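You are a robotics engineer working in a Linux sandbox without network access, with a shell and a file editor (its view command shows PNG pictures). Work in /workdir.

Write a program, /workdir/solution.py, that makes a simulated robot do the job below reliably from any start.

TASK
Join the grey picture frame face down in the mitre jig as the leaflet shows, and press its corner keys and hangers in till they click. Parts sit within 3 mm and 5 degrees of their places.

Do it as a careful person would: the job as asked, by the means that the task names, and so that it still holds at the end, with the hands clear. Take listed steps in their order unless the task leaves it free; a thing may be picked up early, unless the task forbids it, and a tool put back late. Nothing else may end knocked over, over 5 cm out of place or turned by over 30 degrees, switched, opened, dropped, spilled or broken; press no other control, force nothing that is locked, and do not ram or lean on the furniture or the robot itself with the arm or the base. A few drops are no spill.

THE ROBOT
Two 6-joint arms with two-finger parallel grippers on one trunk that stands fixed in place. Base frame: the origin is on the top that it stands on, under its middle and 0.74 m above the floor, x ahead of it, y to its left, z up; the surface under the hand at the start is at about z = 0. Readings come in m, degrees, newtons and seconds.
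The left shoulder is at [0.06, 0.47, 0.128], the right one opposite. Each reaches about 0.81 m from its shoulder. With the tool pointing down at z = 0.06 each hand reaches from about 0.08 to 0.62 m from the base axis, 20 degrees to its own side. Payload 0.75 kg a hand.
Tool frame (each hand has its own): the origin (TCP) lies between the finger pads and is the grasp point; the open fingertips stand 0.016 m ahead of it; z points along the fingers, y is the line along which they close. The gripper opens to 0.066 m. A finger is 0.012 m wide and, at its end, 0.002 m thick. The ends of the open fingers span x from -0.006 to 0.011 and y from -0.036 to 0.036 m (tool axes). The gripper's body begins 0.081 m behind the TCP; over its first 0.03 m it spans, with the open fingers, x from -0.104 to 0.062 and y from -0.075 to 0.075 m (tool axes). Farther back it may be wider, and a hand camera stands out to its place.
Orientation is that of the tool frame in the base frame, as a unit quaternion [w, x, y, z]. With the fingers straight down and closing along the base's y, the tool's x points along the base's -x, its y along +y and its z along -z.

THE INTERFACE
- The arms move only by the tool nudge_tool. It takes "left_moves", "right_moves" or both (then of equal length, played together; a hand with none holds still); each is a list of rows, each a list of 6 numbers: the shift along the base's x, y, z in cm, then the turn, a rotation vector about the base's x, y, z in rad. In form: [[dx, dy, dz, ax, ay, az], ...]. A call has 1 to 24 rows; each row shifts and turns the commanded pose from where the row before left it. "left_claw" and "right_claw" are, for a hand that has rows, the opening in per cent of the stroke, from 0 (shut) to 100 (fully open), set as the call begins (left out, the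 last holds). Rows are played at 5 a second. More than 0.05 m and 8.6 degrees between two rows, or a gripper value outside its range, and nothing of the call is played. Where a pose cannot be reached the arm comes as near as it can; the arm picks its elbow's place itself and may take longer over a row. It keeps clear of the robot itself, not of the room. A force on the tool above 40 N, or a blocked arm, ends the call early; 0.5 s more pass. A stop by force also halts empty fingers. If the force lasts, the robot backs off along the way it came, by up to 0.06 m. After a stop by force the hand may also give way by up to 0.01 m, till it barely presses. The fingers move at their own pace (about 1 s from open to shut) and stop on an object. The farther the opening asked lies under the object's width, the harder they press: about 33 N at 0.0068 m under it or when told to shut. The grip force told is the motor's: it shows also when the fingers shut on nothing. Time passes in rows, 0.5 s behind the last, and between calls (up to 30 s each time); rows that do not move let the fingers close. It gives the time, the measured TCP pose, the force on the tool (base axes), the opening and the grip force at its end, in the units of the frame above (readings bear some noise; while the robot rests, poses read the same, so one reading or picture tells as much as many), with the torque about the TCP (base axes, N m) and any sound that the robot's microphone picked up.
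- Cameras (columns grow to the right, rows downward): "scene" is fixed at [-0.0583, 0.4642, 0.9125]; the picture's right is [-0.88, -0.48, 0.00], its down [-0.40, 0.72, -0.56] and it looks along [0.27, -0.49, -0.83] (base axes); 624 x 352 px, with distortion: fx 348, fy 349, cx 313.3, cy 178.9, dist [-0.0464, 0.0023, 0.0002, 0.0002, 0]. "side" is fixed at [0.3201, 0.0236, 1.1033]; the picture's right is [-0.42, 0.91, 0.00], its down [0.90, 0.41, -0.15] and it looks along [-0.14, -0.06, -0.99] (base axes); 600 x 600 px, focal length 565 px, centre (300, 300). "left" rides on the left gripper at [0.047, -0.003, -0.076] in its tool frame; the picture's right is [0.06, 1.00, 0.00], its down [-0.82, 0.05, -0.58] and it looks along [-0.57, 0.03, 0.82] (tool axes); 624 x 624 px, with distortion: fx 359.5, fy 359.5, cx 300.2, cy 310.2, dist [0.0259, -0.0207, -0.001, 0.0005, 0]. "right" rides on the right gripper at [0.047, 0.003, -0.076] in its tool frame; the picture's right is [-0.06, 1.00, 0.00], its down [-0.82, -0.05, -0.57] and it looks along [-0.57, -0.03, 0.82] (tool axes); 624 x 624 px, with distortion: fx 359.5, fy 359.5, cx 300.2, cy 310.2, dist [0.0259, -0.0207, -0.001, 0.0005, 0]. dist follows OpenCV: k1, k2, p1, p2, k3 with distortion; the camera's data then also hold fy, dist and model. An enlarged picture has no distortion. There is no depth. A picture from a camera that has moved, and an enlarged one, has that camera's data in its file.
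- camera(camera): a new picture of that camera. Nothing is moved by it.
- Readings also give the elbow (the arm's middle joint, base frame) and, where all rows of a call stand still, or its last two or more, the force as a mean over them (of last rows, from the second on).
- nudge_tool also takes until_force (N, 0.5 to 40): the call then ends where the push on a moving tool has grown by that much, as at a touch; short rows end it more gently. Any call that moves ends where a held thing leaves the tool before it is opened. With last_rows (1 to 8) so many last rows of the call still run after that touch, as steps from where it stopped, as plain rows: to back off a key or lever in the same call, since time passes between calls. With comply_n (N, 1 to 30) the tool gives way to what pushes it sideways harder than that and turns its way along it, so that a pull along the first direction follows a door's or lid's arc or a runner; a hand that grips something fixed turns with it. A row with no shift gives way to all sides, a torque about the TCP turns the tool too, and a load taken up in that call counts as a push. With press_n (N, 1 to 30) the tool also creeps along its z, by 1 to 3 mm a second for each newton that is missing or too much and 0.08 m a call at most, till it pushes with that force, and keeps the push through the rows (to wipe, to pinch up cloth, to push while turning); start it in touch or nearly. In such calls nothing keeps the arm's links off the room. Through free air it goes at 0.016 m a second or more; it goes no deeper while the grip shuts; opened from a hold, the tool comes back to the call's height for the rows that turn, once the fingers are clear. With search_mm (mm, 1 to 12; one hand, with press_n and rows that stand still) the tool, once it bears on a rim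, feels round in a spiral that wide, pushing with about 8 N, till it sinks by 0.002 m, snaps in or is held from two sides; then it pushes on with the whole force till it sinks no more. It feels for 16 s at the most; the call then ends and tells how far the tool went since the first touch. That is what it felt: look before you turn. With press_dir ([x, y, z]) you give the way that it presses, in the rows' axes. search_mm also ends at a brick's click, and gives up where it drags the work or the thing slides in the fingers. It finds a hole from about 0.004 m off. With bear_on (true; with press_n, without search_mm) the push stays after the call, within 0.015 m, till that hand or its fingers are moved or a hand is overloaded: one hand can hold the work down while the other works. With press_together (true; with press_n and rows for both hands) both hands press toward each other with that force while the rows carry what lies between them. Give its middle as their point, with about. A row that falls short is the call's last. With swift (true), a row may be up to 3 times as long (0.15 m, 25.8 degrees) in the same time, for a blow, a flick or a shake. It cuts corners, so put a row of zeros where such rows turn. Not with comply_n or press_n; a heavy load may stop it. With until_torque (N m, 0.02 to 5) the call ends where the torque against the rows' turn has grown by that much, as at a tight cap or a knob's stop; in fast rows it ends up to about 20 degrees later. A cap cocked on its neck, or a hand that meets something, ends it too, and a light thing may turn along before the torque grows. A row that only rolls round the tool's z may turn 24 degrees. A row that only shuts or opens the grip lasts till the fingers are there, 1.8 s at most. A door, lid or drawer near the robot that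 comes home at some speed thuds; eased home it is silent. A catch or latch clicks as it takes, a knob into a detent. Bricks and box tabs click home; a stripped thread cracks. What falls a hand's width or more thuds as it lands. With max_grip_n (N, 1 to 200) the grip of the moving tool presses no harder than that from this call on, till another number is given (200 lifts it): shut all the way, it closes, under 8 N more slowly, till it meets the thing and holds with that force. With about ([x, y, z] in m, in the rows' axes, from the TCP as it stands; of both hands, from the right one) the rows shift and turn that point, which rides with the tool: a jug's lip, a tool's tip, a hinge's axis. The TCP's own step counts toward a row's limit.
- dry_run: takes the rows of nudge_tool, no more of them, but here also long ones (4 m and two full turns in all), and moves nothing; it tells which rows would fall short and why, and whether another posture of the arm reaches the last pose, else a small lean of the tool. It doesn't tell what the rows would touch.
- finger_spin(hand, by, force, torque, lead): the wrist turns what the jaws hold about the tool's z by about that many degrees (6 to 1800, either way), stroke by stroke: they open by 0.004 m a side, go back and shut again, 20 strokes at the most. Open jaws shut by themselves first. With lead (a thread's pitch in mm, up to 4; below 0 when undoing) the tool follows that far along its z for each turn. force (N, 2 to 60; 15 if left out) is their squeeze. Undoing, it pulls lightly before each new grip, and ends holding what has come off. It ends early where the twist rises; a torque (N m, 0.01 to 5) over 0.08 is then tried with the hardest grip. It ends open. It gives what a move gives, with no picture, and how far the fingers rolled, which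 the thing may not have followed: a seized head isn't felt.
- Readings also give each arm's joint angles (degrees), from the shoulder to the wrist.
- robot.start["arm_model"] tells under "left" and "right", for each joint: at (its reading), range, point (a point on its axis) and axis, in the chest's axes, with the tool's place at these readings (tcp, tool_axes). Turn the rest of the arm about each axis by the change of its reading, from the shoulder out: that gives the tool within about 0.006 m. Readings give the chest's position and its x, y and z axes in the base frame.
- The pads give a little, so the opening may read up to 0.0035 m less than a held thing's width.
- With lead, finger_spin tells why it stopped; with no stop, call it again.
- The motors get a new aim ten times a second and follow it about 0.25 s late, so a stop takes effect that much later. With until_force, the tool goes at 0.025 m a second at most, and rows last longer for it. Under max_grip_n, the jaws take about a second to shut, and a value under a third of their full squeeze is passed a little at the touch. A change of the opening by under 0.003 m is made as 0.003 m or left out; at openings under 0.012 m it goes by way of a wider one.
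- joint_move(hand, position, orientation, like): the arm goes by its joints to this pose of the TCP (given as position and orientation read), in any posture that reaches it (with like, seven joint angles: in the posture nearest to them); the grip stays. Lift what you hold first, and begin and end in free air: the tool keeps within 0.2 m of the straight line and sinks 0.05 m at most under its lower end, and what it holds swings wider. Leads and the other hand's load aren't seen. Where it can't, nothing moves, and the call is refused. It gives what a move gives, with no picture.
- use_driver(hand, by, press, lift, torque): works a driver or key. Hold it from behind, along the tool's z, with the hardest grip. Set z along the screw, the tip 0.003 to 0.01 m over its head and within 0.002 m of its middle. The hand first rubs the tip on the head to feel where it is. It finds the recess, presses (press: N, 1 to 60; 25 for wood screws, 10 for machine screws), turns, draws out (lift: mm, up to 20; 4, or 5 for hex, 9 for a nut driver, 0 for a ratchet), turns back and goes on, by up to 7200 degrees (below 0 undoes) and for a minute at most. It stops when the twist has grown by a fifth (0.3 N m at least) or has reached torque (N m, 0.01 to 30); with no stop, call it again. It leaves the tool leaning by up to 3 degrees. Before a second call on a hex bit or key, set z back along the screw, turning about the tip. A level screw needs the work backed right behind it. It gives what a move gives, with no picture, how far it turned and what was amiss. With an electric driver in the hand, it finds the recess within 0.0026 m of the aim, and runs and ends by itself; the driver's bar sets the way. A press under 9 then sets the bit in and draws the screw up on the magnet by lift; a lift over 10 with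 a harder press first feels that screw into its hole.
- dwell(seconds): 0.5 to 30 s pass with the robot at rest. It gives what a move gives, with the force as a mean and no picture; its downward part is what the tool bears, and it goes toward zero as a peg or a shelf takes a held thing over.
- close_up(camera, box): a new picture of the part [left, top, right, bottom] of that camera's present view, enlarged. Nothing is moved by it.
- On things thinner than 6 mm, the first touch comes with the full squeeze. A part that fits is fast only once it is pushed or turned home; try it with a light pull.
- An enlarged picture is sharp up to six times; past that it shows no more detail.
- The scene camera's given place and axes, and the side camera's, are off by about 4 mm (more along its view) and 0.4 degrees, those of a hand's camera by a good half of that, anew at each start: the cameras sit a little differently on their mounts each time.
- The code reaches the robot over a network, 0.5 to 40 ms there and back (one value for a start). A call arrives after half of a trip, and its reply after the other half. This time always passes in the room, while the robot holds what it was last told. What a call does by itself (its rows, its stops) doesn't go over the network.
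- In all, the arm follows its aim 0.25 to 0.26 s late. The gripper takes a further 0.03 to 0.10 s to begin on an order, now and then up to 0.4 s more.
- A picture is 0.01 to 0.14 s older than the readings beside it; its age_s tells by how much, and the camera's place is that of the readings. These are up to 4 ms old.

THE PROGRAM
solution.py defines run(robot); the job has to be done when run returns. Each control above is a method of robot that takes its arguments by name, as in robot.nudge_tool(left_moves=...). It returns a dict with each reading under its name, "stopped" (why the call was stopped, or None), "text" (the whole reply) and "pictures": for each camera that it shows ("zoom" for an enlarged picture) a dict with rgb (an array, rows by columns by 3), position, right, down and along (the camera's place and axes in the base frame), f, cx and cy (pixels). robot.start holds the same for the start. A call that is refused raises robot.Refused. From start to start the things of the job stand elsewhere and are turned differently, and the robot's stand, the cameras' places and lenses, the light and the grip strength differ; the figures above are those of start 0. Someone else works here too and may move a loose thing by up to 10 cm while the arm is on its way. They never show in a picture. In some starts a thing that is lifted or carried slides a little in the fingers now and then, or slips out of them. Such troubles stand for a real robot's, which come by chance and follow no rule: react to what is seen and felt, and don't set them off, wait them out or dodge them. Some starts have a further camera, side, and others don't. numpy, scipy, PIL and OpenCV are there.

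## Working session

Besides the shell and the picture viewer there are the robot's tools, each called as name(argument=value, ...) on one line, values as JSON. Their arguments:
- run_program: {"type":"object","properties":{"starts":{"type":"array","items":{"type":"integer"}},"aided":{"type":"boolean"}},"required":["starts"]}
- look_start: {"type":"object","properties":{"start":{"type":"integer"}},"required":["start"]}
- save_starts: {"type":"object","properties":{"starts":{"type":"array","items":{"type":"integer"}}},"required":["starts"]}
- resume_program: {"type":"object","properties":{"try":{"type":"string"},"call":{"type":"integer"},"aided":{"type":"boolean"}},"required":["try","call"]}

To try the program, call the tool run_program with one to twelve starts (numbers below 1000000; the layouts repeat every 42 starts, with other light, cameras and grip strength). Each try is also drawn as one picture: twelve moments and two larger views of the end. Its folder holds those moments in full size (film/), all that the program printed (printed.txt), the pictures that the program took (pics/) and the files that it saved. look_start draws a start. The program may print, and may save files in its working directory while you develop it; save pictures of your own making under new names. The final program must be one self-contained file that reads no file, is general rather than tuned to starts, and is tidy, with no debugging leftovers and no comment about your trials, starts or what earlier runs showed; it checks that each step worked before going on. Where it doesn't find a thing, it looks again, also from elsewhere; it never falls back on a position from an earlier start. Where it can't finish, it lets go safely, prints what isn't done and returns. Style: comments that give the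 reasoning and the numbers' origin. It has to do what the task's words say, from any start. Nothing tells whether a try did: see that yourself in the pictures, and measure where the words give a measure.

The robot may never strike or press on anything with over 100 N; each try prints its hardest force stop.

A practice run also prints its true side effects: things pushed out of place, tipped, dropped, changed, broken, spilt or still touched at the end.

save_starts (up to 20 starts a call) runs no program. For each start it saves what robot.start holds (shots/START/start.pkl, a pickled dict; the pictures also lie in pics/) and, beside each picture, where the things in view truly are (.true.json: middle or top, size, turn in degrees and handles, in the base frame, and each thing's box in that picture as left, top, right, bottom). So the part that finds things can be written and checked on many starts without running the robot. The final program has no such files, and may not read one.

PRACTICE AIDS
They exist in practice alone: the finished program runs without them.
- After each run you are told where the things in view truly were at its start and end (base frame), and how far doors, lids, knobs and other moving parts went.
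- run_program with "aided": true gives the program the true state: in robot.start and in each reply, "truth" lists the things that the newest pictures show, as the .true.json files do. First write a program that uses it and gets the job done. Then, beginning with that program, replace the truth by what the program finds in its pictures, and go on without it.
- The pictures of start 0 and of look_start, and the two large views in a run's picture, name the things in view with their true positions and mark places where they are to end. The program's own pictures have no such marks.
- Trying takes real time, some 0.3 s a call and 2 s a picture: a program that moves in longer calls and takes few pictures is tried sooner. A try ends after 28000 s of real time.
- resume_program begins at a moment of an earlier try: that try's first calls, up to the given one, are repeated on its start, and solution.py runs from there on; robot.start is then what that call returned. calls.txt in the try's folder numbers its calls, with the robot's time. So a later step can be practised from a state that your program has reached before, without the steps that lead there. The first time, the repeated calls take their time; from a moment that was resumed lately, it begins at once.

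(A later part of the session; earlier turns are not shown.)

```bash
cd /workdir; cat src/60_bench* src/70_planning*
```

```text
# ----------------------------------------------------------------------------- what stands where

class Kind:
    """How to search for one sort of thing, of which the job has so many as number says.

    height (mm) is that of the plane on which its outline is drawn; attitudes are the ways that it is
    laid out, as rotation vectors in degrees; doubt is how far (mm, degrees) a guess may be off; swing is
    how far (degrees) it may be turned in the fingers all at once."""

    def __init__(self, name, number, colour, height, shapes, yaws, doubt, attitudes=(0 * X,), tumbles=(), swing=0):
        self.name, self.number, self.colour, self.height, self.shapes = name, number, colour, height * MM, shapes
        self.doubt, self.swing = doubt, swing
        self.attitudes = [rot(turn * DEG) for turn in attitudes]
        # The poses to try: as it is laid out, and, with the tumbles, as it may lie after a fall.
        self.rests = [[(shape, pose(-R @ shape.middle, R)) for shape in shapes
                       for R in (about(Z, yaw * DEG) @ rot(turn * DEG) for yaw in yaws for turn in turns)]
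                      for turns in (attitudes, [*attitudes, *tumbles])]


SQUARE = range(-28, 29, 4)
ANY_WAY = [tilt * about(Z, way * DEG) @ X for tilt in (45, 90, 135) for way in range(0, 360, 45)] + [180 * X]
JIGS = Kind("jig", 1, "orange", 25, [JIG], SQUARE, (10, 4))
BOARDS = Kind("board", 2, "wood", 6, [MOULDING_BOARD, FITTINGS_BOARD], SQUARE, (10, 4))
LENGTHS = Kind("moulding", 4, "grey", 20, [MOULDINGS[1][1], MOULDINGS[3][1]], range(0, 360, 5),
               ((4, 4, 4), (1.5, 1.5, 3)), tumbles=(90 * X, -90 * X))
# A key that isn't in holes rests on its pins and its corner, tipped by 18 degrees.
KEYS = Kind("corner key", 4, "white", 18, [KEY], range(0, 360, 15), ((4, 4, 5), (14, 14, 12)),
            (18 * unit(X - Y), 0 * X), ANY_WAY, 14)
HANGERS = Kind("hanger", 2, "brass", 10, [HANGER], range(0, 360, 15), ((4, 4, 4), (10, 6, 10)),
               (90 * X, 180 * X, 0 * X), [turn for turn in ANY_WAY if turn[0] > -1], 28)


class Thing:
    """Something on the table at the pose T; for a part in the fingers, T is in the hand's frame."""

    def __init__(self, kind, shape, T, cov=None):
        self.kind, self.shape, self.T, self.cov = kind, shape, T, cov
        self.camera = None  # the pose of the camera that last measured it
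        self.fit = None  # and how well it fitted there
        self.anchor = None  # for a part that sits in the jig: its pose in the jig's frame
        self.home = False  # whether it has clicked in
        self.setbacks, self.upset = 0, False  # since it was picked up; whether it is held to be set upright
        self.fallen, self.lead = False, 0  # whether it may have fallen; how much better it fits than turned over
        self.missed = False  # whether a picture has failed to show it in its seat
        # Its edge points but for the pins, which may be down in holes.
        self.body = shape.points[(shape.points[:, 2] >= 0) | (kind is LENGTHS)]

    @property
    def middle(self):
        return apply(self.T, self.shape.middle)

    def seen_in(self, view):
        return self.camera is view.pose

    def tiny(self, view):
        """Whether it is under 32 pixels across, too small to be measured."""
        return self.shape.radius * view.f < 16 * norm(self.middle - view.pose[:3, 3])

    def resting(self):
        """The poses within 25 degrees in which it would rest on a level surface, the nearest first."""
        ups = np.unique([*np.eye(3), *-np.eye(3), *(R[2].round(6) + 0 for R in self.kind.attitudes)], axis=0) @ self.T[:3, :3].T
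        return [pose(self.middle, rot(np.cross(up, Z) / np.sinc(np.arccos(min(up[2], 1)) / np.pi)) @ self.T[:3, :3])
                @ pose(-self.shape.middle) for up in sorted(ups, key=lambda up: -up[2]) if up[2] > np.cos(25 * DEG)]


def turned_over(part):
    """A fitting with its back and its front changed over, which leaves the outline from above as it is."""
    axis, height = (unit(X + Y), 4.5) if part.kind is KEYS else (Y, 4)
    return Thing(part.kind, part.shape, part.T @ pose(2 * height * MM * Z, about(axis, np.pi)), part.cov)


def level_doubt(shape, T, doubt):
    """The covariance of a pose that is unsure along and about the room's axes, at the shape's middle."""
    return spread(*map(np.asarray, doubt), pose(shape.middle, T[:3, :3].T))


class Bench:
    """All that is known of the things on the table, kept up to date from the hands' cameras."""

    def __init__(self, robot):
        self.robot = robot
        self.calibration = Calibration({side: Chain(robot.start, side) for side in MOUNTS})
        self.arms = [Arm(robot, side, self.calibration) for side in MOUNTS]
        self.landmarks, self.parts = [], []
        self.looks = 0
        self.fallen = set()  # the kinds of which a part may have fallen
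        self.hints = []  # parts that were glimpsed, but not well enough to be sure of them
        # Until the leaflet is found, all the room that it might take up is kept clear.
        self.fixed = [(STANDS, np.eye(4)), *((LEAFLET, placed(420, y, 0)) for y in (-200, 200))]

    @property
    def jig(self):
        return next((thing for thing in self.landmarks if thing.kind is JIGS), None)

    def relief(self, but=None):
        return Relief([*self.fixed, *((t.shape, t.T) for t in self.landmarks + self.parts if t is not but)])

    def covers(self, view, but=None):
        """What may hide a thing, in the camera's frame."""
        back, arm = inv(view.pose), view.arm
        return [(t.shape, arm.tips @ t.T if t is arm.load else back @ t.T)
                for t in (*self.landmarks, *self.parts, arm.load) if t and t is not but]

    def calibrate(self, view):
        """Corrects the arm's errors by the landmarks in the picture."""
        calibration, side = self.calibration, view.arm.side
        calibration.move(side, view.q)
        fixed = False
        for landmark in self.landmarks:
            view.pose = view.arm.camera(view.q)
            ways, covers = list(calibration.expect(side, view.q, landmark, fixed)), self.covers(view, landmark)
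            # One side of a board or one stop would fit anywhere, so it can't bear out a surprise.
            count, enough = len(visible_edges(view, landmark.shape, ways[0][1], covers)[0]), 55 if landmark.kind is JIGS else 120
            fit = landmark.fit = best_fit(view, landmark.shape, covers,
                           [(*way[:3], view.mask(landmark.kind.colour), 99) for way in ways[:1 + count // enough]])
            say('    landmark', landmark.kind.name, '%.2f %d' % (fit.score, fit.count), fit.attempt, difference(fit.T, ways[0][1]) / np.r_[[MM] * 3, [DEG] * 3])  #DBG
            if fit.score > 0.5 and fit.count >= 0.8 * enough * fit.attempt:
                calibration.correct(ways[fit.attempt], fit)
                fixed |= fit.score > 0.65 and fit.count >= enough
        view.pose = view.arm.camera(view.q)
        for landmark in self.landmarks:
            landmark.T = calibration.landmark(landmark)

    def measure(self, view, thing, cov):
        """Fits a thing to the picture, resting flat if it can be; the fit also tells how its colour
        matches and how much of it is seen."""
        covers, mask, back = self.covers(view, thing), view.mask(thing.kind.colour), inv(view.pose)
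        flat = np.linalg.inv(np.linalg.inv(cov) + np.linalg.inv(level_doubt(thing.shape, thing.T, (99, (0.4, 0.4, 99)))))
        ways = (mask, 99), (None, 4)
        tries = [(0, back @ T, flat, *way) for T in thing.resting() for way in ways]
        if thing.anchor is None:
            tipped = cov + level_doubt(thing.shape, thing.T, (0, (3, 3, 0)))
            tries += [(0.1, back @ thing.T, tipped, *way) for way in ways[:1 + (thing.kind is LENGTHS)]]
        fit = best_fit(view, thing.shape, covers, tries)
        fit.match, fit.share = outline_match(view, thing.shape, fit.T, thing.kind.colour, covers)
        fit.quality = fit.score + fit.match
        fit.worth = (fit.quality - 0.6) * fit.count ** 0.25  # of two good fits, the one that explains more
        return fit

    def rivals(self, view, kind, free, fallen):
        """The ways in which a thing may lie at the best match of its footprint, each fitted to the picture."""
        rivals, most = [], 40 if fallen and kind is not LENGTHS else 2 + 2 * len(kind.attitudes) + 2 * fallen
        for shape, T in guesses(view, kind.colour, kind.height, kind.rests[fallen], free):
            thing = Thing(kind, shape, T)
            if not rivals or norm(thing.middle - rivals[0].middle) < 0.4 * shape.radius and all(
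                    shape is not other.shape or angle(inv(T) @ other.T) > 22 * DEG for other in rivals):
                rivals.append(thing)
            if len(rivals) == most:
                break
        relief = rivals and self.relief()
        for thing in rivals:
            if kind in (JIGS, BOARDS):
                thing.T = shifted(thing.T, -Z * thing.T[2, 3])
            else:  # along the line of sight to the lowest place where it fits
                sight = view.pose[:3, 3] - thing.middle - Z * kind.height
                places = shifted(thing.T, Z * kind.height + np.outer(np.arange(-20, 60) * MM, sight / sight[2]))
                thing.T = places[np.argmax(relief.clearance(places, thing.shape.points[::3], -4) >= 0)]
            doubt = kind.doubt if not fallen else (5, (7, 7, 5) if kind is LENGTHS else 15)
            thing.fit = self.measure(view, thing, level_doubt(thing.shape, thing.T, doubt))
        return rivals

    def rolled_mouldings(self, view, free):
        """Well-fitting mouldings that show their holes, whichever way up they lie."""
        things = [Thing(LENGTHS, shape, T) for shape, T in hole_guesses(view, free)[:12]]
        for thing in things:
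            thing.fit = self.measure(view, thing, spread(5, np.array([10, 7, 5]), pose(thing.shape.middle)))
        return [thing for thing in things if thing.fit.score > 0.6 and identify(view, thing.shape, thing.fit.T)]

    def discover(self, view, kind):
        """Gives the things of a kind that the picture may show where nothing of their colour is known."""
        free = view.valid.astype(np.float32)
        known = [(t.shape, t.T) for t in self.landmarks + self.parts if t.kind is kind]
        for shape, T in known + self.fixed * (kind.colour != "wood"):
            free[view.silhouette(shape.solids, inv(view.pose) @ T, 4)] = 0
        misses, fallen = itertools.count(), kind in self.fallen and len(known) < kind.number
        for _ in range(6):
            rivals = fallen and kind is LENGTHS and self.rolled_mouldings(view, free) or self.rivals(view, kind, free, fallen)
            if not rivals:
                return
            best = max(rivals, key=lambda thing: thing.fit.worth)
            for shape, T in (best.shape, best.fit.T), (rivals[0].shape, inv(view.pose) @ rivals[0].T):
                free[view.silhouette(shape.solids, T, 3)] = 0
            best.T, best.cov, best.camera, best.fallen = view.pose @ best.fit.T, best.fit.cov, view.pose, fallen
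            say('    found', kind.name, best.middle / MM, ' '.join('%.2f/%.2f/%.2f%s' % (t.fit.score, t.fit.match, t.fit.share, '*' * (t is best)) for t in rivals[:8]))  #DBG
            if best.fit.quality > 0.9:
                yield best
            elif next(misses):
                return

    def find_landmarks(self, view):
        for kind in JIGS, BOARDS:
            missing = [shape for shape in kind.shapes if all(shape is not t.shape for t in self.landmarks)]
            for thing in itertools.islice(self.discover(view, kind), len(missing)):
                if thing.shape in missing and thing.fit.score > 0.55 and min(thing.fit.match, thing.fit.share) > 0.5:
                    missing.remove(thing.shape)
                    self.calibration.add(thing, thing.T)
                    thing.T = self.calibration.landmark(thing)
                    self.landmarks.append(thing)
                    self.calibrate(view)

    def find_leaflet(self, views):
        """It leans, so it has no footprint to match; its edges are tried at each place in all pictures."""
        places = pose(GRID[175:265:2, 195:425:3].reshape(-1, 3), about(Z, np.radians([[-3], [0], [3]]))).reshape(-1, 4, 4)
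        edge, score = LEAFLET.points[::11], 0
        for view in views:
            signed = (2 * view.mask("white") - 1) * view.valid
            for step in 4 * MM, 12 * MM:
                inside, outside = (sample(signed, view.project(apply(inv(view.pose) @ places, edge + way)))
                                   for way in np.multiply.outer((step, -step), unit(LEAFLET.middle - edge)))
                score += np.minimum(inside, -outside).clip(0).sum(1)
        say('    leaflet', places[score.argmax(), :2, 3] / MM, score.max())  #DBG
        if score.max() > 25:
            self.fixed[1:] = [(LEAFLET, places[score.argmax()])]

    def put_on(self, ground, view, part, fit):
        """Moves a fitting's fit along the line of sight until it rests on the ground. Its distance, told by
        its size, is unsure by 2 per cent, the ground's height by 1.5 mm. Tells whether it can rest there."""
        sight, shares = apply(fit.T, part.shape.middle), np.linspace(-0.06, 0.06, 31)
        places = view.pose @ shifted(fit.T, np.outer(shares, sight))
        gaps = (np.minimum(ground.clearance(places, part.body, -4), 0)
                + np.maximum(ground.clearance(places, part.shape.points, 4), 0))
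        best = np.argmin((shares / 0.02) ** 2 + np.minimum((gaps / (1.5 * MM)) ** 2, 12))
        fit.slide = shares[best]  #DBG
        along = np.r_[0.01 * sight @ fit.T[:3, :3], 0, 0, 0]
        fit.T, fit.cov = inv(view.pose) @ places[best], fit.cov + np.outer(along, along)
        # It may lie partly on another fitting.
        crowded = any(p.kind is not LENGTHS and p is not part and 8 * MM < norm(p.middle - part.middle) < 45 * MM
                      for p in self.parts)
        return -4 * MM < gaps[best] < (12 if crowded else 4) * MM

    def follow(self, view, part, ground):
        """Refits a known part. A loose one that has plainly gone is forgotten, a seated one only noted."""
        seated = part.anchor is not None
        if seated:
            part.T, doubt = self.jig.T @ part.anchor, (1.2, 0.4 if part.kind is LENGTHS else 2)
            part.cov = np.zeros((6, 6))
        else:
            # The arms' errors differ the more, the farther apart two pictures are taken.
            way = difference(view.pose, part.camera)
            doubt = np.multiply(min(1 + 15 * norm(way[:3]) + 3 * norm(way[3:]), 4), (1, 0.5))
        place = inv(view.pose) @ part.T
        if (part.home or part.tiny(view)
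                or outline_match(view, part.shape, place, part.kind.colour, self.covers(view, part))[1] < 0.15):
            return
        fit = self.measure(view, part, part.cov + level_doubt(part.shape, part.T, doubt))
        if part.fallen and part.kind is not LENGTHS and not seated:
            others, rival = self.parts, turned_over(part)
            self.parts = [other for other in others if other is not part]
            rival = self.measure(view, rival, level_doubt(part.shape, rival.T, (4, 4)))
            self.parts, part.lead = others, part.lead + fit.worth - rival.worth
            say('    flip %.2f %.2f/%.2f %d vs %.2f/%.2f %d' % (part.lead, fit.score, fit.match, fit.count, rival.score, rival.match, rival.count))  #DBG
            if part.lead < 0:
                fit, part.lead = rival, -part.lead
        # A moulding that has been pushed along its length still fits by half.
        possible = seated or (fit.score > 0.64 if part.kind is LENGTHS else self.put_on(ground, view, part, fit))
        T, near = view.pose @ fit.T, norm(apply(place, part.shape.middle)) < 0.25
        say('    track', part.kind.name, 'A' * seated, part.middle / MM, '%.2f/%.2f/%.2f' % (fit.score, fit.match, fit.share), difference(T, part.T) / np.r_[[MM] * 3, [DEG] * 3], '' if possible else 'IMPOSSIBLE')  #DBG
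        if fit.score > 0.5 and (seated or fit.match > 0.3) and possible:
            part.T, part.cov, part.camera, part.fit, part.missed = T, fit.cov, view.pose, fit, False
        elif seated:
            part.missed |= near and fit.share > 0.5 and fit.score < 0.3
        elif fit.share > 0.4 and (fit.quality < 0.75 or near and not possible):
            say('  FORGET', part.kind.name, part.middle / MM, '%.2f/%.2f/%.2f' % (fit.score, fit.match, fit.share), possible)  #DBG
            self.forget(part)

    def track(self, view):
        """Follows the known parts and looks for new ones. A fitting that fits poorly may have fallen
        over, so it is searched for anew."""
        ground = Relief([(t.shape, t.T) for t in self.landmarks + self.parts if t.kind not in (KEYS, HANGERS) or t.home])
        for part in list(self.parts):
            self.follow(view, part, ground)
        for kind in () if view.arm.load else (LENGTHS, KEYS, HANGERS):
            poor = [p for p in self.parts if p.kind is kind is not LENGTHS and p.seen_in(view) and p.anchor is None
                    and p.fit.quality < 1.3 and p.fit.share > 0.6]
            self.parts = [part for part in self.parts if part not in poor]
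            for part in self.discover(view, kind):
                shape = identify(view, part.shape, part.fit.T) if kind is LENGTHS else part.shape
                sure = (shape and part.fit.score > 0.55 and part.fit.share > 0.7 and not part.tiny(view)
                        and (part.fit.match > 0.45 or kind is LENGTHS and part.fit.score > 0.7)
                        and (kind is LENGTHS or self.put_on(ground, view, part, part.fit)))
                part.T, part.cov = view.pose @ part.fit.T, part.fit.cov
                old = next((p for p in poor if norm(p.middle - part.middle) < p.shape.radius), None)
                if old:
                    if sure and part.fit.quality > old.fit.quality + 0.1:
                        say('  REFOUND', kind.name, difference(part.T, old.T) / np.r_[[MM] * 3, [DEG] * 3], '%.2f %.2f' % (old.fit.quality, part.fit.quality))  #DBG
                        old.T, old.cov, old.fit = part.T, part.cov, part.fit
                elif sure:
                    part.shape = shape
                    self.parts = [p for p in self.parts if kind is not LENGTHS or p.shape is not shape] + [part]
                else:
                    self.hints.append(part)
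            self.parts += poor

    def forget(self, part):
        self.parts.remove(part)
        self.hints.append(part)

    def picture(self, arm):
        return self.robot.camera(camera=arm.side)["pictures"][arm.side]

    def look(self, arm):
        snapshot(self, arm)  #DBG
        view = arm.view(self.picture(arm))
        if arm.load:
            self.measure_load(view)
        self.calibrate(view)
        self.find_landmarks(view)
        self.track(view)
        self.looks += 1
        debug(self, view)  #DBG
        return view

    def measure_load(self, view):
        """The jaws square a part up along their y, but it may slide and swing between them."""
        arm, load = view.arm, view.arm.load
        mask, T = view.mask(load.kind.colour), arm.tips @ load.T
        # Each try: its handicap, the swing, how far (mm, degrees) it may be off, and how to look for edges.
        tries = [(0, 0, (1, 0.5, 1), (1, 1.5, 1), None, 3), (0.03, 0, (2, 1, 2), (1.5, 1.5, 1.5), None, 7),
                 (0.06, 0, (4, 1, 4), (2, 1, 2), mask, 99), (0.12, 0, (3, 1, 3), (3, 7, 3), mask, 99),
                 (0.2, 0, (10, 1, 8), (5, 18, 5), mask, 99)]
        if load.kind is HANGERS and abs(unit(apply(T, load.shape.middle)) @ T[:3, 2]) > np.cos(30 * DEG):
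            # Seen from right above it is a plain oblong, which tells little of its distance or its swing.
            tries = [(0, 0, (1, 0.5, 0.2), (0.3, 0.1, 1), None, 3), (0.06, 0, (4, 1, 0.3), (0.3, 0.1, 2), mask, 99)]
        tries += [(0.2, way * load.kind.swing, (3, 1, 3), (2, 7, 2), *how)
                  for way in (-1, 1) for how in ((mask, 99), (None, 7)) if load.kind.swing]
        tries = [(handicap, arm.tips @ pose(rotation=about(Y, swing * DEG)) @ load.T,
                  spread(np.array(shift), np.array(turn), inv(load.T)), *how) for handicap, swing, shift, turn, *how in tries]
        tries += [(0.2, T @ placed(slide, 0, 0), spread(np.array([10, 1, 2]), 2), mask, 99)
                  for slide in (-20, 20, -40, 40, -60, 60) if load.kind is LENGTHS]
        fit = best_fit(view, load.shape, self.covers(view, load), tries)
        say('    load %.2f %d' % (fit.score, fit.count), difference(inv(arm.tips) @ fit.T, load.T) / np.r_[[MM] * 3, [DEG] * 3])  #DBG
        # A fit that has left the fingertips has run off along the line of sight.
        if fit.score > 0.45 and load.shape.distance(apply(inv(fit.T), arm.tips[:3, 3])) < 6 * MM:
            load.T = inv(arm.tips) @ fit.T


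# ----------------------------------------------------------------------------- choosing grasps

def holds(width, places, leans):
    """Hand poses at places whose y is the line of closing: leaning about that line, either way round.

    Each comes with the width (mm) between the jaws."""
    return [(width * MM, place @ pose(rotation=about(Y, lean * DEG) @ about(Z, turn) @ DOWN))
            for place in places for lean in leans for turn in (0, np.pi)]


# A moulding is taken low enough to catch the lip of its rebate, a key across either arm, and a
# hanger by its ends: one that lies on its side comes upright as the hand leans the other way.
KEY_ARMS = placed(28, 7, 3.5), placed(7, 28, 3.5, 90)
GRASPS = {LENGTHS: holds(28, [placed(x, 0, -13) for x in (0, -20, 20, -50, 50)], range(-30, 31, 15)),
          KEYS: holds(14, KEY_ARMS, range(-30, 31, 15)),
          HANGERS: holds(42, [placed(0, 0, 4.6, 90)], range(0, 360, 5))}
# For a part that has fallen over: more grasps, and how it can be put down on the way to upright. A moulding
# is taken by its faces and let go 45 degrees over, past its tipping point at 54 to 58; a key that lies on
# its back is let go 76 degrees over, just past its own.
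RIGHTING = {LENGTHS: (holds(20, [placed(x, y, -10) @ pose(rotation=about(X, roll * DEG))
                                 for x in (0, -20, 20) for y, roll in ((-5, 90), (1, -90))], (-15, 0, 15)),
                      about(X, np.radians([45, -45]))),
            KEYS: (holds(14, KEY_ARMS, range(50, 311, 10)), (about(X, 76 * DEG), about(Y, -76 * DEG))),
            HANGERS: ([], [])}
# A fitting is pressed with a fingertip over each pin.
PRESSES = {KEYS: holds(33.5, [placed(19.5, 19.5, 9, 45)], range(-20, 21, 10)),
           HANGERS: holds(30.5, [placed(0, 0, 8.3, 90)], range(-20, 21, 10))}
# How much wider than the part the jaws open: by choice, and where there is little room.
WIDE, NARROW = 16 * MM, 8 * MM


def effort(bench, relief, hands, opening, strict=True):
    """For each arm and hand pose, a cost for leaning, for a strained posture and for little room.

    Plans are made within strict limits, so that they still work out if the grip is a little off."""
    slant = np.arccos(np.clip(-hands[:, 2, 2], -1, 1))
    cost = np.full((len(bench.arms), len(hands)), np.inf)
    upright = slant < (56 if strict else 70) * DEG
    cost[:, upright] = [2 * arm.strain(arm.joints(hands[upright])) for arm in bench.arms]
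    cost += (slant / (35 * DEG)) ** 2
    tips, rest = hand_points(opening)
    possible = np.flatnonzero(np.isfinite(cost).any(0))
    for index in np.array_split(possible, 1 + len(possible) // 2000):
        # A fingertip that may brush something is a poor choice, but sometimes the only one.
        for margin, penalty in (6, 0.6), (2, 3), (0, 12):
            cost[:, index] += penalty * np.clip(-relief.clearance(hands[index], tips, margin) / (2 * MM), 0, 1)
        # Level with the leaflet and behind it stand low things that have nothing to do with the job.
        points = apply(hands[index], rest)
        below = np.maximum(relief.under(points, 8), 25 * MM * (points[..., 0] > bench.fixed[-1][1][0, 3]))
        room = (points[..., 2] - below).min(-1)
        cost[:, index] += [arm.crowding(points[:, ::2]) for arm in bench.arms]
        cost[:, index] += np.where(room > (4 if strict else 0) * MM, (8 * MM / np.maximum(room, 3 * MM)) ** 2, np.inf)
    return cost


def resting_places(bench, relief, shape, attitudes):
    """Level, free places round the jig where a part can be put down to be taken anew."""
    spots = apply(bench.jig.T, np.multiply(box(range(-160, 81, 40), range(-340, 341, 40), [0]), MM))
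    for R, yaw in itertools.product(attitudes, range(0, 360, 30)):
        corners = (shape.corners - shape.middle) @ R.T
        x, y = (np.linspace(-half, half, 2 + int(half / (4 * MM))) for half in abs(corners).max(0)[:2] + 10 * MM)
        heights = relief.under(spots[:, None] + np.array(box(x, y, [0])) @ about(Z, yaw * DEG).T, 4)
        level = np.ptp(heights, axis=1) < 0.5 * MM
        R = about(Z, yaw * DEG) @ R
        yield from pose(spots[level] + np.outer(heights[level, 0] - corners[:, 2].min(), Z) - R @ shape.middle, R)


class Route:
    """The easiest way for a part to one of the goals: directly, or put down in between for another
    grasp or for the other arm."""

    RELAY = 4  # the cost of one more pick and place

    def __init__(self, bench, kind, shape, goals, upset=False):
        grasps, tipped = RIGHTING[kind] if upset else ([], [])
        self.widths, self.grasps = map(np.array, zip(*GRASPS[kind], *grasps))
        self.bench, self.relief, self.width = bench, bench.relief(), self.widths.max()
        rests = [*(about(X, np.radians([90, -90])) if kind is HANGERS else kind.attitudes[:1]), *tipped]
        self.goals, self.places = len(goals), np.array([*goals, *resting_places(bench, self.relief, shape, rests)])
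        table = effort(bench, self.relief, (self.places[:, None] @ self.grasps).reshape(-1, 4, 4), self.width + NARROW)
        table = table.reshape(len(bench.arms), len(self.places), -1)
        # The pins of a hanger are best seen from the side, with the camera leaning down.
        table[:, :len(goals)] += (kind is HANGERS) * np.interp(self.grasps[:, 2, 0], (-0.3, 0, 0.2), (0, 1, 3.5))
        table[:, len(goals):] += norm(self.places[len(goals):, :2, 3] - bench.jig.T[:2, 3])[:, None] / 0.4
        # A long part held off its middle swings.
        self.hold = (kind is LENGTHS) * (self.grasps[:, 0, 3] / (35 * MM)) ** 2
        table[:, :len(goals), len(GRASPS[kind]):] = np.inf
        self.left = np.where(np.arange(len(self.places)) < len(goals), 0, np.inf)
        for _ in range(4):
            self.onward = (table + self.left[:, None]).min(1) + self.hold
            self.left = np.minimum(self.left, (table + self.onward[:, None]).min((0, 2)) + self.RELAY)

    def start(self, part, failed, chosen=None):
        """The cost of the whole way, and the numbers of the arm, the grasp and the opening to begin with.

        It shuns hand poses that have failed, and stays with what was chosen unless that is clearly worse."""
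        relief = self.bench.relief(but=part)
        # A part that seems sunk in the table has been measured too low.
        sunk = np.clip(-relief.clearance(part.T, part.body, -4), 0, 3 * MM)
        hands = shifted(part.T, sunk * Z) @ self.grasps
        cost = np.stack([effort(self.bench, relief, hands, self.width + room) + self.onward + extra
                         for room, extra in ((WIDE, 0), (NARROW, 1.2))], -1)
        for hand in failed:
            cost += 5 * np.exp(-(norm((hands - hand)[:, :3, 3]) / 0.015) ** 2
                               - (norm((hands - hand)[:, :3, 0]) / 0.4) ** 2)[:, None]
        if chosen:
            cost[chosen] -= 1
        return cost.min(), np.unravel_index(cost.argmin(), cost.shape)

    def end(self, arm):
        """Where the part goes, held as it now is: the goal's number (or None) and the pose.

        If it can't be put down in any of the planned ways, it is put down as it hangs from an upright hand."""
        bench, side, load = self.bench, self.bench.arms.index(arm), arm.load
        hanging = np.array(list(resting_places(bench, self.relief, load.shape, [DOWN @ load.T[:3, :3]])))
        places = np.array([*self.places, *hanging])
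        cost = effort(bench, self.relief, places @ inv(load.T), self.width + NARROW, strict=False)[side]
        cost += np.r_[np.minimum(self.left, 30), np.full(len(hanging), 40)] + norm(places[:, :2, 3] - bench.jig.T[:2, 3]) / 0.4
        # In case of doubt it gets on with the job; but a part that keeps failing may be held other than it seems.
        cost[:self.goals] += -3 if load.setbacks < 2 and not load.upset else np.inf
        if not np.isfinite(cost.min()):
            raise Trouble(f"there is no place for the {load.kind.name} as it is held")
        return cost.argmin() if cost.argmin() < self.goals else None, places[cost.argmin()]
```

```bash
cd /workdir; cat src/80_job*
```

```text
# ----------------------------------------------------------------------------- the job

class Seat:
    """Where a part belongs: its poses in the jig's frame (two if it fits either way round)."""

    def __init__(self, name, kind, shape, places, pins=()):
        self.name, self.kind, self.shape, self.places = name, kind, shape, places
        self.pins = np.reshape(pins, (-1, 3)) * MM
        self.part = None


# Tolerances for settling a frame: along its x, y, z in mm, and about them in degrees.
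ROUGH, FINE, GUIDED = np.array([(1.5, 1.5, 3, 1.5, 1.5, 1.2), (0.6, 0.6, 1.8, 1, 1, 0.8), (1.5, 1.5, 1.5, 2, 2, 1.5)])


class Job:
    # Points to look at, for the left arm; the right arm takes their mirror images.
    SURVEY = (0.29, 0), (0.36, 0.17), (0.22, 0.25), (0.33, 0.38)
    PATIENCE = 110  # looks without progress before giving up; a part takes about ten

    def __init__(self, robot):
        self.bench = Bench(robot)
        self.parked, self.cameras, self.failed = set(), [], []
        # The leaflet's steps in their order: four mouldings, then the keys, then the hangers.
        corners = ("near right", -1, -1), ("far right", 1, -1), ("far left", 1, 1), ("near left", -1, 1)
        self.steps = [
            *([Seat(name, LENGTHS, shape, [place])] for name, shape, place in MOULDINGS),
            [Seat(name + " corner key", KEYS, KEY, [placed(86 * a, 116 * b, 34, 90 * k)], KEY_PINS)
             for k, (name, a, b) in enumerate(corners)],
            [Seat(name + " hanger", HANGERS, HANGER, [placed(x, y, 34, yaw + turn) for turn in (0, 180)], HANGER_PINS)
             for name, x, y, yaw in (("far", 79, 0, 90), ("left", 0, 109, 0))]]

    # ------------------------------------------------------------------------- looking around

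    def park(self, arm):
        if arm not in self.parked:
            arm.travel(pose((0.27, 0.5 * np.sign(arm.chain.shoulder[1]), 0.2), DOWN), self.bench.relief())
            self.parked.add(arm)

    def go(self, arm, hand, opening=None):
        """Travels with one arm, once the other is out of the way."""
        for other in self.bench.arms:
            if other is not arm:
                self.park(other)
        self.parked.discard(arm)
        arm.travel(hand, self.bench.relief(), opening)

    def face(self, point, distance=0.34, arms=None, side=Z):
        """Brings the better placed arm to where it sees the point, from a side not tried lately."""
        relief = self.bench.relief()
        (hand, cost), arm = min(((arm.viewpoint(point, distance, relief, self.cameras[-8:], side), arm)
                                 for arm in arms or self.bench.arms), key=lambda way: way[0][1])
        if not np.isfinite(cost):
            raise Trouble("no camera can be brought over that place")
        self.go(arm, hand, STROKE)
        self.cameras.append(arm.camera())
        return arm

    def survey(self):
        """Finds the jig, the boards, the leaflet and the parts, and measures the arms against them."""
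        bench, views = self.bench, []
        for arm in bench.arms:
            pictures, own = [], []
            for x, y in self.SURVEY:
                self.face(np.array([x, y * np.sign(arm.chain.shoulder[1]), 0]), arms=[arm])
                pictures.append(bench.picture(arm))
                own.append(arm.view(pictures[-1]))
            arm.table = table_tones(own)
            arm.find_fingers(pictures)
            for view in own:
                view.table = arm.table
                bench.calibrate(view)
                bench.find_landmarks(view)
            views += own
        # The first corrections were large, so the pictures are gone through again from nearer the truth.
        bench.calibration.forget()
        for view in views:
            bench.calibrate(view)
        bench.find_leaflet(views)
        for view in views:
            bench.track(view)
            debug(bench, view)  #DBG
        for x, y in itertools.product((0.3, 0.22), (0.05, -0.25, 0.3, -0.1, -0.4, 0.45)):
            if len(bench.landmarks) < 3:
                bench.look(self.face(np.array([x, y, 0]), 0.4))
        if not bench.jig:
            raise Trouble("the jig can't be found")

    def loose(self, shape):
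        return [part for part in self.bench.parts if part.shape is shape and part.anchor is None]

    def examine(self, kind, point):
        """Looks at a place from above. Which way up a fallen part lies shows only from the sides."""
        bench, distance = self.bench, 0.32 if kind is LENGTHS else 0.27
        view = bench.look(self.face(point, distance))
        unsure = [part for part in (bench.hints if kind is LENGTHS else bench.parts)
                  if part.kind is kind and kind in bench.fallen and part.seen_in(view) and not part.lead
                  and part.fallen and part.fit.quality > 1.1 and norm(part.middle - point) < 0.12]
        if unsure:
            part = max(unsure, key=lambda part: part.fit.quality)
            across = np.cross(unit(part.T[:3, 0] * [1, 1, 0]), Z)
            for way in 0.9, -0.9:
                bench.look(self.face(part.middle, distance, side=unit(Z + way * across)))

    def find(self, kind, shape):
        """The loose parts of a shape. It first follows up what was glimpsed, so that the neighbours are
        known too, and searches the whole table if there is none."""
        bench, visited = self.bench, []
        sweep = list(itertools.product((0.2, 0.38), np.arange(-0.45, 0.46, 0.15), [0]))
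        while len(visited) < 24:
            known = [part for part in bench.parts if part.kind is kind]
            hints = [hint for hint in bench.hints if hint.kind is kind and len(known) < kind.number
                     and min(norm(hint.middle - arm.chain.shoulder) for arm in bench.arms) < 0.62
                     and all(part.shape.distance(apply(inv(part.T), hint.middle)) > 10 * MM for part in known)
                     and sum(norm(hint.middle - point) < 0.05 for point in visited) < 2]
            if hints:
                point = max(hints, key=lambda hint: hint.fit.quality).middle
                bench.hints = [hint for hint in bench.hints if hint.kind is not kind or norm(hint.middle - point) > 0.03]
            elif self.loose(shape) or not sweep:
                break
            else:  # the place least seen of late; mouldings are laid out on the left, fittings on the right
                bench.fallen.add(kind)
                sweep.sort(key=lambda p: min(norm((p - camera[:3, 3])[:2]) for camera in self.cameras[-14:])
                           + 0.2 * p[1] * (1 if kind is LENGTHS else -1))
                point = np.array(sweep.pop())
            say('  hunt', kind.name, point / MM, len(hints))  #DBG
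            visited.append(point)
            self.examine(kind, point)
        if not self.loose(shape):
            raise Trouble(f"no {kind.name} that is needed can be found")
        return self.loose(shape)

    # ------------------------------------------------------------------------- where the parts belong

    def goal(self, seat, near):
        """The seat's pose that is nearest to near; a fitting's is set by the holes as they were last seen."""
        T = min((self.bench.jig.T @ place for place in seat.places), key=lambda T: angle(inv(T) @ near))
        holes = [apply(part.T, part.shape.holes) for part in self.bench.parts]
        if len(seat.pins) and holes:
            pins, holes = apply(T, seat.pins), np.vstack(holes)
            if len(holes):
                holes = holes[norm(holes - pins[:, None]).argmin(1)]
                if norm(holes - pins).max() < 4 * MM:
                    turn = np.cross(unit(pins[1] - pins[0]), unit(holes[1] - holes[0]))[2]
                    T = pose(holes.mean(0), about(Z, turn)) @ pose(-pins.mean(0)) @ T
        return T

    def offset(self, seat, T):
        """How far (mm) a part at T is to the side of its seat and above it, and how far (degrees) turned."""
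        goal = self.goal(seat, T)
        away = (apply(T, seat.shape.middle) - apply(goal, seat.shape.middle)) / MM
        return norm(away[:2]), away[2], angle(inv(goal) @ T) / DEG

    def sits(self, seat, T):
        """Whether a moulding lies in its place, or a fitting has both pins at least started in their holes."""
        aside, above, turn = self.offset(seat, T)
        if seat.kind is LENGTHS:
            return aside < 3 and abs(above) < 3 and turn < 4
        # On top of the moulding it would stand 8.7 mm high; a key that is started may still lean.
        return aside < (5 if above < 3.5 else 3) and above < (7 if seat.kind is KEYS else 5.5) and turn < 16

    def occupant(self, seat):
        return seat.part if seat.part in self.bench.parts and seat.part.anchor is not None else None

    def anchor(self, part):
        """Notes whether a part that has just been seen from close by sits in one of the seats."""
        part.anchor = None
        for seat in itertools.chain(*self.steps):
            if seat.shape is part.shape and self.sits(seat, part.T):
                seat.part, part.anchor = part, inv(self.bench.jig.T) @ part.T
                if seat.kind is LENGTHS:
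                    part.anchor = seat.places[0]
        return part.anchor is not None

    def unfinished(self):
        """The seats that are still open, step by step."""
        steps = [[seat for seat in step if not (self.occupant(seat) and (seat.part.home or seat.kind is LENGTHS))]
                 for step in self.steps]
        return [step for step in steps if step]

    # ------------------------------------------------------------------------- handling

    def watch(self, arm, part):
        """Looks, and makes sure that the part is where the hand is going."""
        view = self.bench.look(arm)
        if not part.seen_in(view):
            if part in self.bench.parts:
                self.bench.forget(part)
            raise Trouble(f"the {part.kind.name} is not where it was")

    def pick(self, part, route):
        bench, chosen = self.bench, None
        for _ in range(3):
            cost, choice = route.start(part, self.failed, chosen)
            say('  pick', part.kind.name, part.middle / MM, 'cost %.1f' % cost, *choice)  #DBG
            if not np.isfinite(cost):
                bench.forget(part)
                raise Trouble(f"no hand can take the {part.kind.name} as it lies")
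            if choice == chosen:
                break
            chosen = choice
            arm, grasp, opening = bench.arms[choice[0]], route.grasps[choice[1]], route.width + (WIDE, NARROW)[choice[2]]
            up = outlet(part.T @ grasp) * MM
            self.go(arm, shifted(part.T @ grasp, 40 * up), opening)
            self.watch(arm, part)
            if self.anchor(part):
                return None
        self.failed.append(part.T @ grasp)
        arm.settle(HAND, shifted(part.T @ grasp, 18 * up), ROUGH)
        self.watch(arm, part)
        way = difference(shifted(part.T @ grasp, 18 * up), arm.hand())
        if norm(way[:3]) > 12 * MM or norm(way[3:]) > 15 * DEG:
            raise Trouble(f"the {part.kind.name} does not lie as it seemed")
        # The hand keeps the lean for which there is known to be room.
        error = arm.settle(HAND, part.T @ grasp @ pose(rotation=about(Y, -way[4])), ROUGH * [1, 0.7, 0.4, 1, 1, 1], 4)
        if norm(error[:3]) > 3:
            raise Trouble(f"the fingers don't get down beside the {part.kind.name}")
        arm.grip(0)
        say('  gripped %.1f' % (arm.opening / MM))  #DBG
        # The pads give, so the opening may read 3.5 mm under the width.
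        if not -4.5 * MM < arm.opening - route.widths[choice[1]] < 2 * MM:
            arm.grip(opening)
            raise Trouble(f"the fingers did not close on the {part.kind.name}")
        self.failed.pop()
        bench.parts.remove(part)
        arm.width, part.setbacks, part.upset, part.fallen = arm.opening, 0, choice[1] >= len(GRASPS[part.kind]), False
        # The jaws centre the part and square it up; otherwise it stays as it lay.
        part.T, arm.load = inv(grasp @ motion(difference(arm.hand(), part.T @ grasp) * [1, 0, 1, 0, 1, 0])), part
        self.draw_out(arm)
        return arm

    def draw_out(self, arm):
        """Lifts the part clear. A key's pin that sticks in one of the board's four narrow holes would lift the
        board along; twisting takes up the friction, so that the board's own weight draws it off."""
        start = arm.hand()
        stuck = [(board, pin) for board in self.bench.landmarks if board.shape is FITTINGS_BOARD and arm.load.kind is KEYS
                 for pin in apply(start @ arm.load.T, KEY_PINS * MM)
                 if norm((apply(board.T, board.shape.holes[-4:]) - pin) * [1, 1, 0.5]).min() < 4 * MM]
        for _ in range(3):
            if stuck:
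                say('  twist')  #DBG
                arm.twist(stuck[0][1], 12 * MM)
            arm.lift(25 * MM)
            self.check(arm)
            if not stuck or stuck[0][0].fit.score > 0.5 or stuck[0][0].fit.count < 50:
                return
            arm.settle(HAND, start, ROUGH, 2)
        self.release(arm)
        raise Trouble("a corner key sticks in the board")

    def check(self, arm):
        """Looks at the part in the fingers."""
        if arm.opening < arm.width - 3 * MM:
            raise Trouble(f"the {arm.load.kind.name} has slipped")
        self.bench.look(arm)

    def release(self, arm):
        part, arm.load = arm.load, None
        part.T = arm.hand() @ part.T
        part.cov = level_doubt(part.shape, part.T, (2, 2) if part.kind is LENGTHS else (3, 12))
        self.bench.parts.append(part)
        arm.grip(arm.width + NARROW + 3 * MM)
        arm.lift(35 * MM, outlet(arm.hand()))
        return part

    def inspect(self, arm, part):
        """Looks at a part that has just been let go of."""
        self.watch(arm, part)
        self.anchor(part)
        say('  released', part.anchor is not None, part.middle / MM)  #DBG

    def confirm(self, arm, seat, part, firm=False):
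        """Looks at a fitting that has been pushed. After a click it has only to be seen there; one that
        had clicked unnoticed stays silent, but then it lies flat after the full force."""
        part.anchor, part.cov = None, level_doubt(part.shape, part.T, (2, 5))
        view = self.bench.look(arm)
        goal = self.goal(seat, part.T)
        home = Thing(part.kind, part.shape, goal)
        home.anchor = inv(self.bench.jig.T) @ goal
        others, self.bench.parts = self.bench.parts, [p for p in self.bench.parts if p.kind is not part.kind
                                                      or norm(p.middle - home.middle) > p.shape.radius]
        home.fit = self.bench.measure(view, home, level_doubt(home.shape, goal, ((1.2, 1.2, 0.6), 1)))
        aside, above, turn = self.offset(seat, view.pose @ home.fit.T)
        say('  confirm', seat.name, arm.clicked, firm, '%.2f/%.2f' % (home.fit.score, home.fit.match), np.array([aside, above, turn]), part.seen_in(view), np.array(self.offset(seat, part.T)), '%.2f' % part.fit.score)  #DBG
        if home.fit.score > 0.35 if arm.clicked else firm and home.fit.score > 0.6 and above < 1:
            home.home, seat.part = True, home
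            self.bench.parts.append(home)
            return
        self.bench.parts = others
        if not part.seen_in(view) or not self.anchor(part):
            if part in others and not part.seen_in(view):
                self.bench.forget(part)
            raise Trouble(f"the {seat.name} is not in its holes")

    def lower(self, arm, T, height, tolerance, tries=8, learn=0.5):
        """Settles the part's middle at so many mm over where it is at T."""
        middle = pose(arm.load.shape.middle, T[:3, :3].T @ about(Z, np.arctan2(T[1, 0], T[0, 0])))
        return arm.settle(arm.load.T @ middle, shifted(T @ middle, height * MM * Z), tolerance, tries, learn)

    def put_down(self, arm, T):
        self.lower(arm, T, 10, 2 * ROUGH)
        self.lower(arm, T, -0.5, GUIDED, 2, 0)
        part = self.release(arm)
        if part.upset:  # it topples, and has to be found again
            self.bench.fallen.add(part.kind)
            self.bench.forget(part)
        else:
            self.inspect(arm, part)

    def lay(self, arm, seat, T):
        """Lays a moulding in the jig. A short one comes down a little outside of its place, so that it
        passes the mitres of the long ones; the stops' chamfers then lead it in."""
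        outward = -T[:3, 1] * MM * (seat.shape.radius < 0.1)
        self.lower(arm, shifted(T, 2.5 * outward), 23, ROUGH * 0.7)
        self.check(arm)
        self.lower(arm, shifted(T, 2.5 * outward), 16, ROUGH * 0.6, 4)
        self.lower(arm, T, 8, GUIDED, 1, 0)
        self.lower(arm, T, -1.5, GUIDED, 2, 0)
        self.check(arm)
        say('  laid', np.array(self.offset(seat, arm.hand() @ arm.load.T)))  #DBG
        # Under 8 mm it is past the chamfers, and slides down by itself once it is let go.
        aside, above, turn = self.offset(seat, arm.hand() @ arm.load.T)
        if aside > 3 or above > 7 or turn > 5:
            raise Trouble(f"the {seat.name} does not go down in the jig")
        self.inspect(arm, self.release(arm))

    def insert(self, arm, seat, T):
        """Brings a fitting's pins over their holes by eye, and feels them in. One that is started but
        hasn't clicked is left for the fingertips: lifting it would draw the mouldings up."""
        for across in 0, 1, -1:
            T = self.goal(seat, T)
            self.lower(arm, T, 12, FINE * 1.5)
            self.check(arm)
            T = self.goal(seat, T) @ placed(0, across * (seat.kind is HANGERS), 0)
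            self.lower(arm, T, 10.5, FINE, 5)
            arm.clicked = False
            if seat.kind is KEYS:
                self.lower(arm, T, 6, GUIDED, 1, 0)
            # The spiral would only roll a hanger in the fingers, so its pins have to go in by aim.
            if seat.kind is KEYS or self.lower(arm, T, 3, GUIDED * 0.8, 2, 0)[2] > -2 or across < 0:
                arm.seek()
            self.check(arm)
            say('  inserted', np.array(self.offset(seat, arm.hand() @ arm.load.T)))  #DBG
            if arm.clicked or self.sits(seat, arm.hand() @ arm.load.T):
                return self.confirm(arm, seat, self.release(arm))
            arm.lift(8 * MM)
            self.check(arm)
        raise Trouble(f"the {seat.name} does not find its holes")

    def press(self, seat):
        bench, part = self.bench, self.occupant(seat)
        (opening, *_), presses = map(np.array, zip(*PRESSES[seat.kind]))
        cost = effort(bench, bench.relief(but=part), self.goal(seat, part.T) @ presses, opening)
        side, index = np.unravel_index(cost.argmin(), cost.shape)
        arm = bench.arms[side]
        say('  press', seat.name, arm.side, index, '%.1f' % cost.min())  #DBG
        self.go(arm, shifted(self.goal(seat, part.T) @ presses[index], 30 * MM * Z), opening)
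        bench.look(arm)
        above = max(self.offset(seat, part.T)[1], 3)
        arm.settle(HAND, shifted(self.goal(seat, part.T) @ presses[index], (above + 2) * MM * Z), ROUGH * 0.6)
        firm = arm.press()
        arm.lift(30 * MM)
        self.confirm(arm, seat, part, firm)
        if not seat.part.home:
            raise Trouble(f"the {seat.name} did not click")

    def advance(self, seats):
        """Takes the step one move further: presses a fitting that is started, or moves a part on."""
        bench, kind, shape = self.bench, seats[0].kind, seats[0].shape
        arm = next((arm for arm in bench.arms if arm.load), None)
        missed = next((part for part in bench.parts if part.missed), None)
        if missed and not arm:
            bench.look(self.face(missed.middle, 0.26))
            say('  recheck', missed.kind.name, missed.missed)  #DBG
            return missed.missed and bench.forget(missed)
        started = [seat for seat in seats if self.occupant(seat)]
        if started and not arm:
            return self.press(started[0])
        if arm and arm.load.shape is not shape:
            kind, shape, seats = arm.load.kind, arm.load.shape, []
        parts = [] if arm else self.find(kind, shape)
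        goals = [(seat, bench.jig.T @ place) for seat in seats if seat not in started for place in seat.places]
        upset = arm.load.upset if arm else any(part.T[2, 2] < 0.8 for part in parts)
        route = Route(bench, kind, shape, [T for _, T in goals], upset)
        if not arm:
            arm = self.pick(min(parts, key=lambda part: route.start(part, self.failed)[0]), route)
            if not arm:
                return None
            route.relief = bench.relief()
        index, T = route.end(arm)
        say('  to', 'rest' if index is None else goals[index][0].name, T[:3, 3] / MM, rotvec(T) / DEG, 'hand z', (T @ inv(arm.load.T))[:3, 2], 'x %.1f' % (T @ inv(arm.load.T))[2, 0])  #DBG
        self.go(arm, shifted(T, (32 if kind is LENGTHS else 24) * MM * Z) @ inv(arm.load.T))
        self.check(arm)
        if index is None:
            self.put_down(arm, T)
        elif kind is LENGTHS:
            self.lay(arm, *goals[index])
        else:
            self.insert(arm, *goals[index])

    def recover(self):
        """Notes what has slipped in the fingers, and gets the hands up into free air."""
        for arm in self.bench.arms:
            if part := arm.load:
                part.setbacks += 1
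                if arm.opening < arm.width - 3 * MM:
                    # It is gone, or hangs some 8 mm lower by a narrower place and has to be taken anew.
                    self.bench.fallen.add(part.kind)
                    arm.width, part.setbacks, part.T = arm.opening, 2, shifted(part.T, 8 * MM * Z)
                if arm.opening < 2 * MM:
                    part.T, arm.load = arm.hand() @ part.T, None
                    part.T[2, 3] = 20 * MM
                    self.bench.hints.append(part)
            if arm.hand()[2, 3] < 55 * MM:
                arm.lift(25 * MM)

    def attempt(self, action, *arguments):
        try:
            action(*arguments)
            return True
        except (Trouble, self.bench.robot.Refused) as trouble:
            print("Setback:", trouble)
            say('TROUBLE', trouble)  #DBG
            return False

    def work(self):
        """Goes on for as long as the number of open seats falls every so often."""
        if not any(self.attempt(self.survey) or not self.attempt(self.recover) for _ in range(2)) or not self.bench.jig:
            return
        fewest, limit = np.inf, np.inf
        while (steps := self.unfinished()) and self.bench.looks <= limit:
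            if sum(map(len, steps)) < fewest:
                fewest, limit = sum(map(len, steps)), self.bench.looks + self.PATIENCE
            stage(self)  #DBG
            if not self.attempt(self.advance, steps[0]):
                limit -= 4
                self.attempt(self.recover)

    def set_aside(self, arm):
        route = Route(self.bench, arm.load.kind, arm.load.shape, [], arm.load.upset)
        T = route.end(arm)[1]
        self.go(arm, shifted(T, 32 * MM * Z) @ inv(arm.load.T))
        self.put_down(arm, T)

    def finish(self):
        """Lets go of what is still held, takes the hands clear, and tells what isn't done."""
        for arm in self.bench.arms:
            if arm.load:
                self.attempt(self.set_aside, arm)
        for arm in self.bench.arms:
            self.attempt(self.park, arm) or self.attempt(self.park, arm)
        left = [seat.name for step in self.unfinished() for seat in step]
        print("Not done: " + ", ".join(left) if left else "The frame is joined; all keys and hangers are in.")


def run(robot):
    job = Job(robot)
    job.work()
    job.finish()
```

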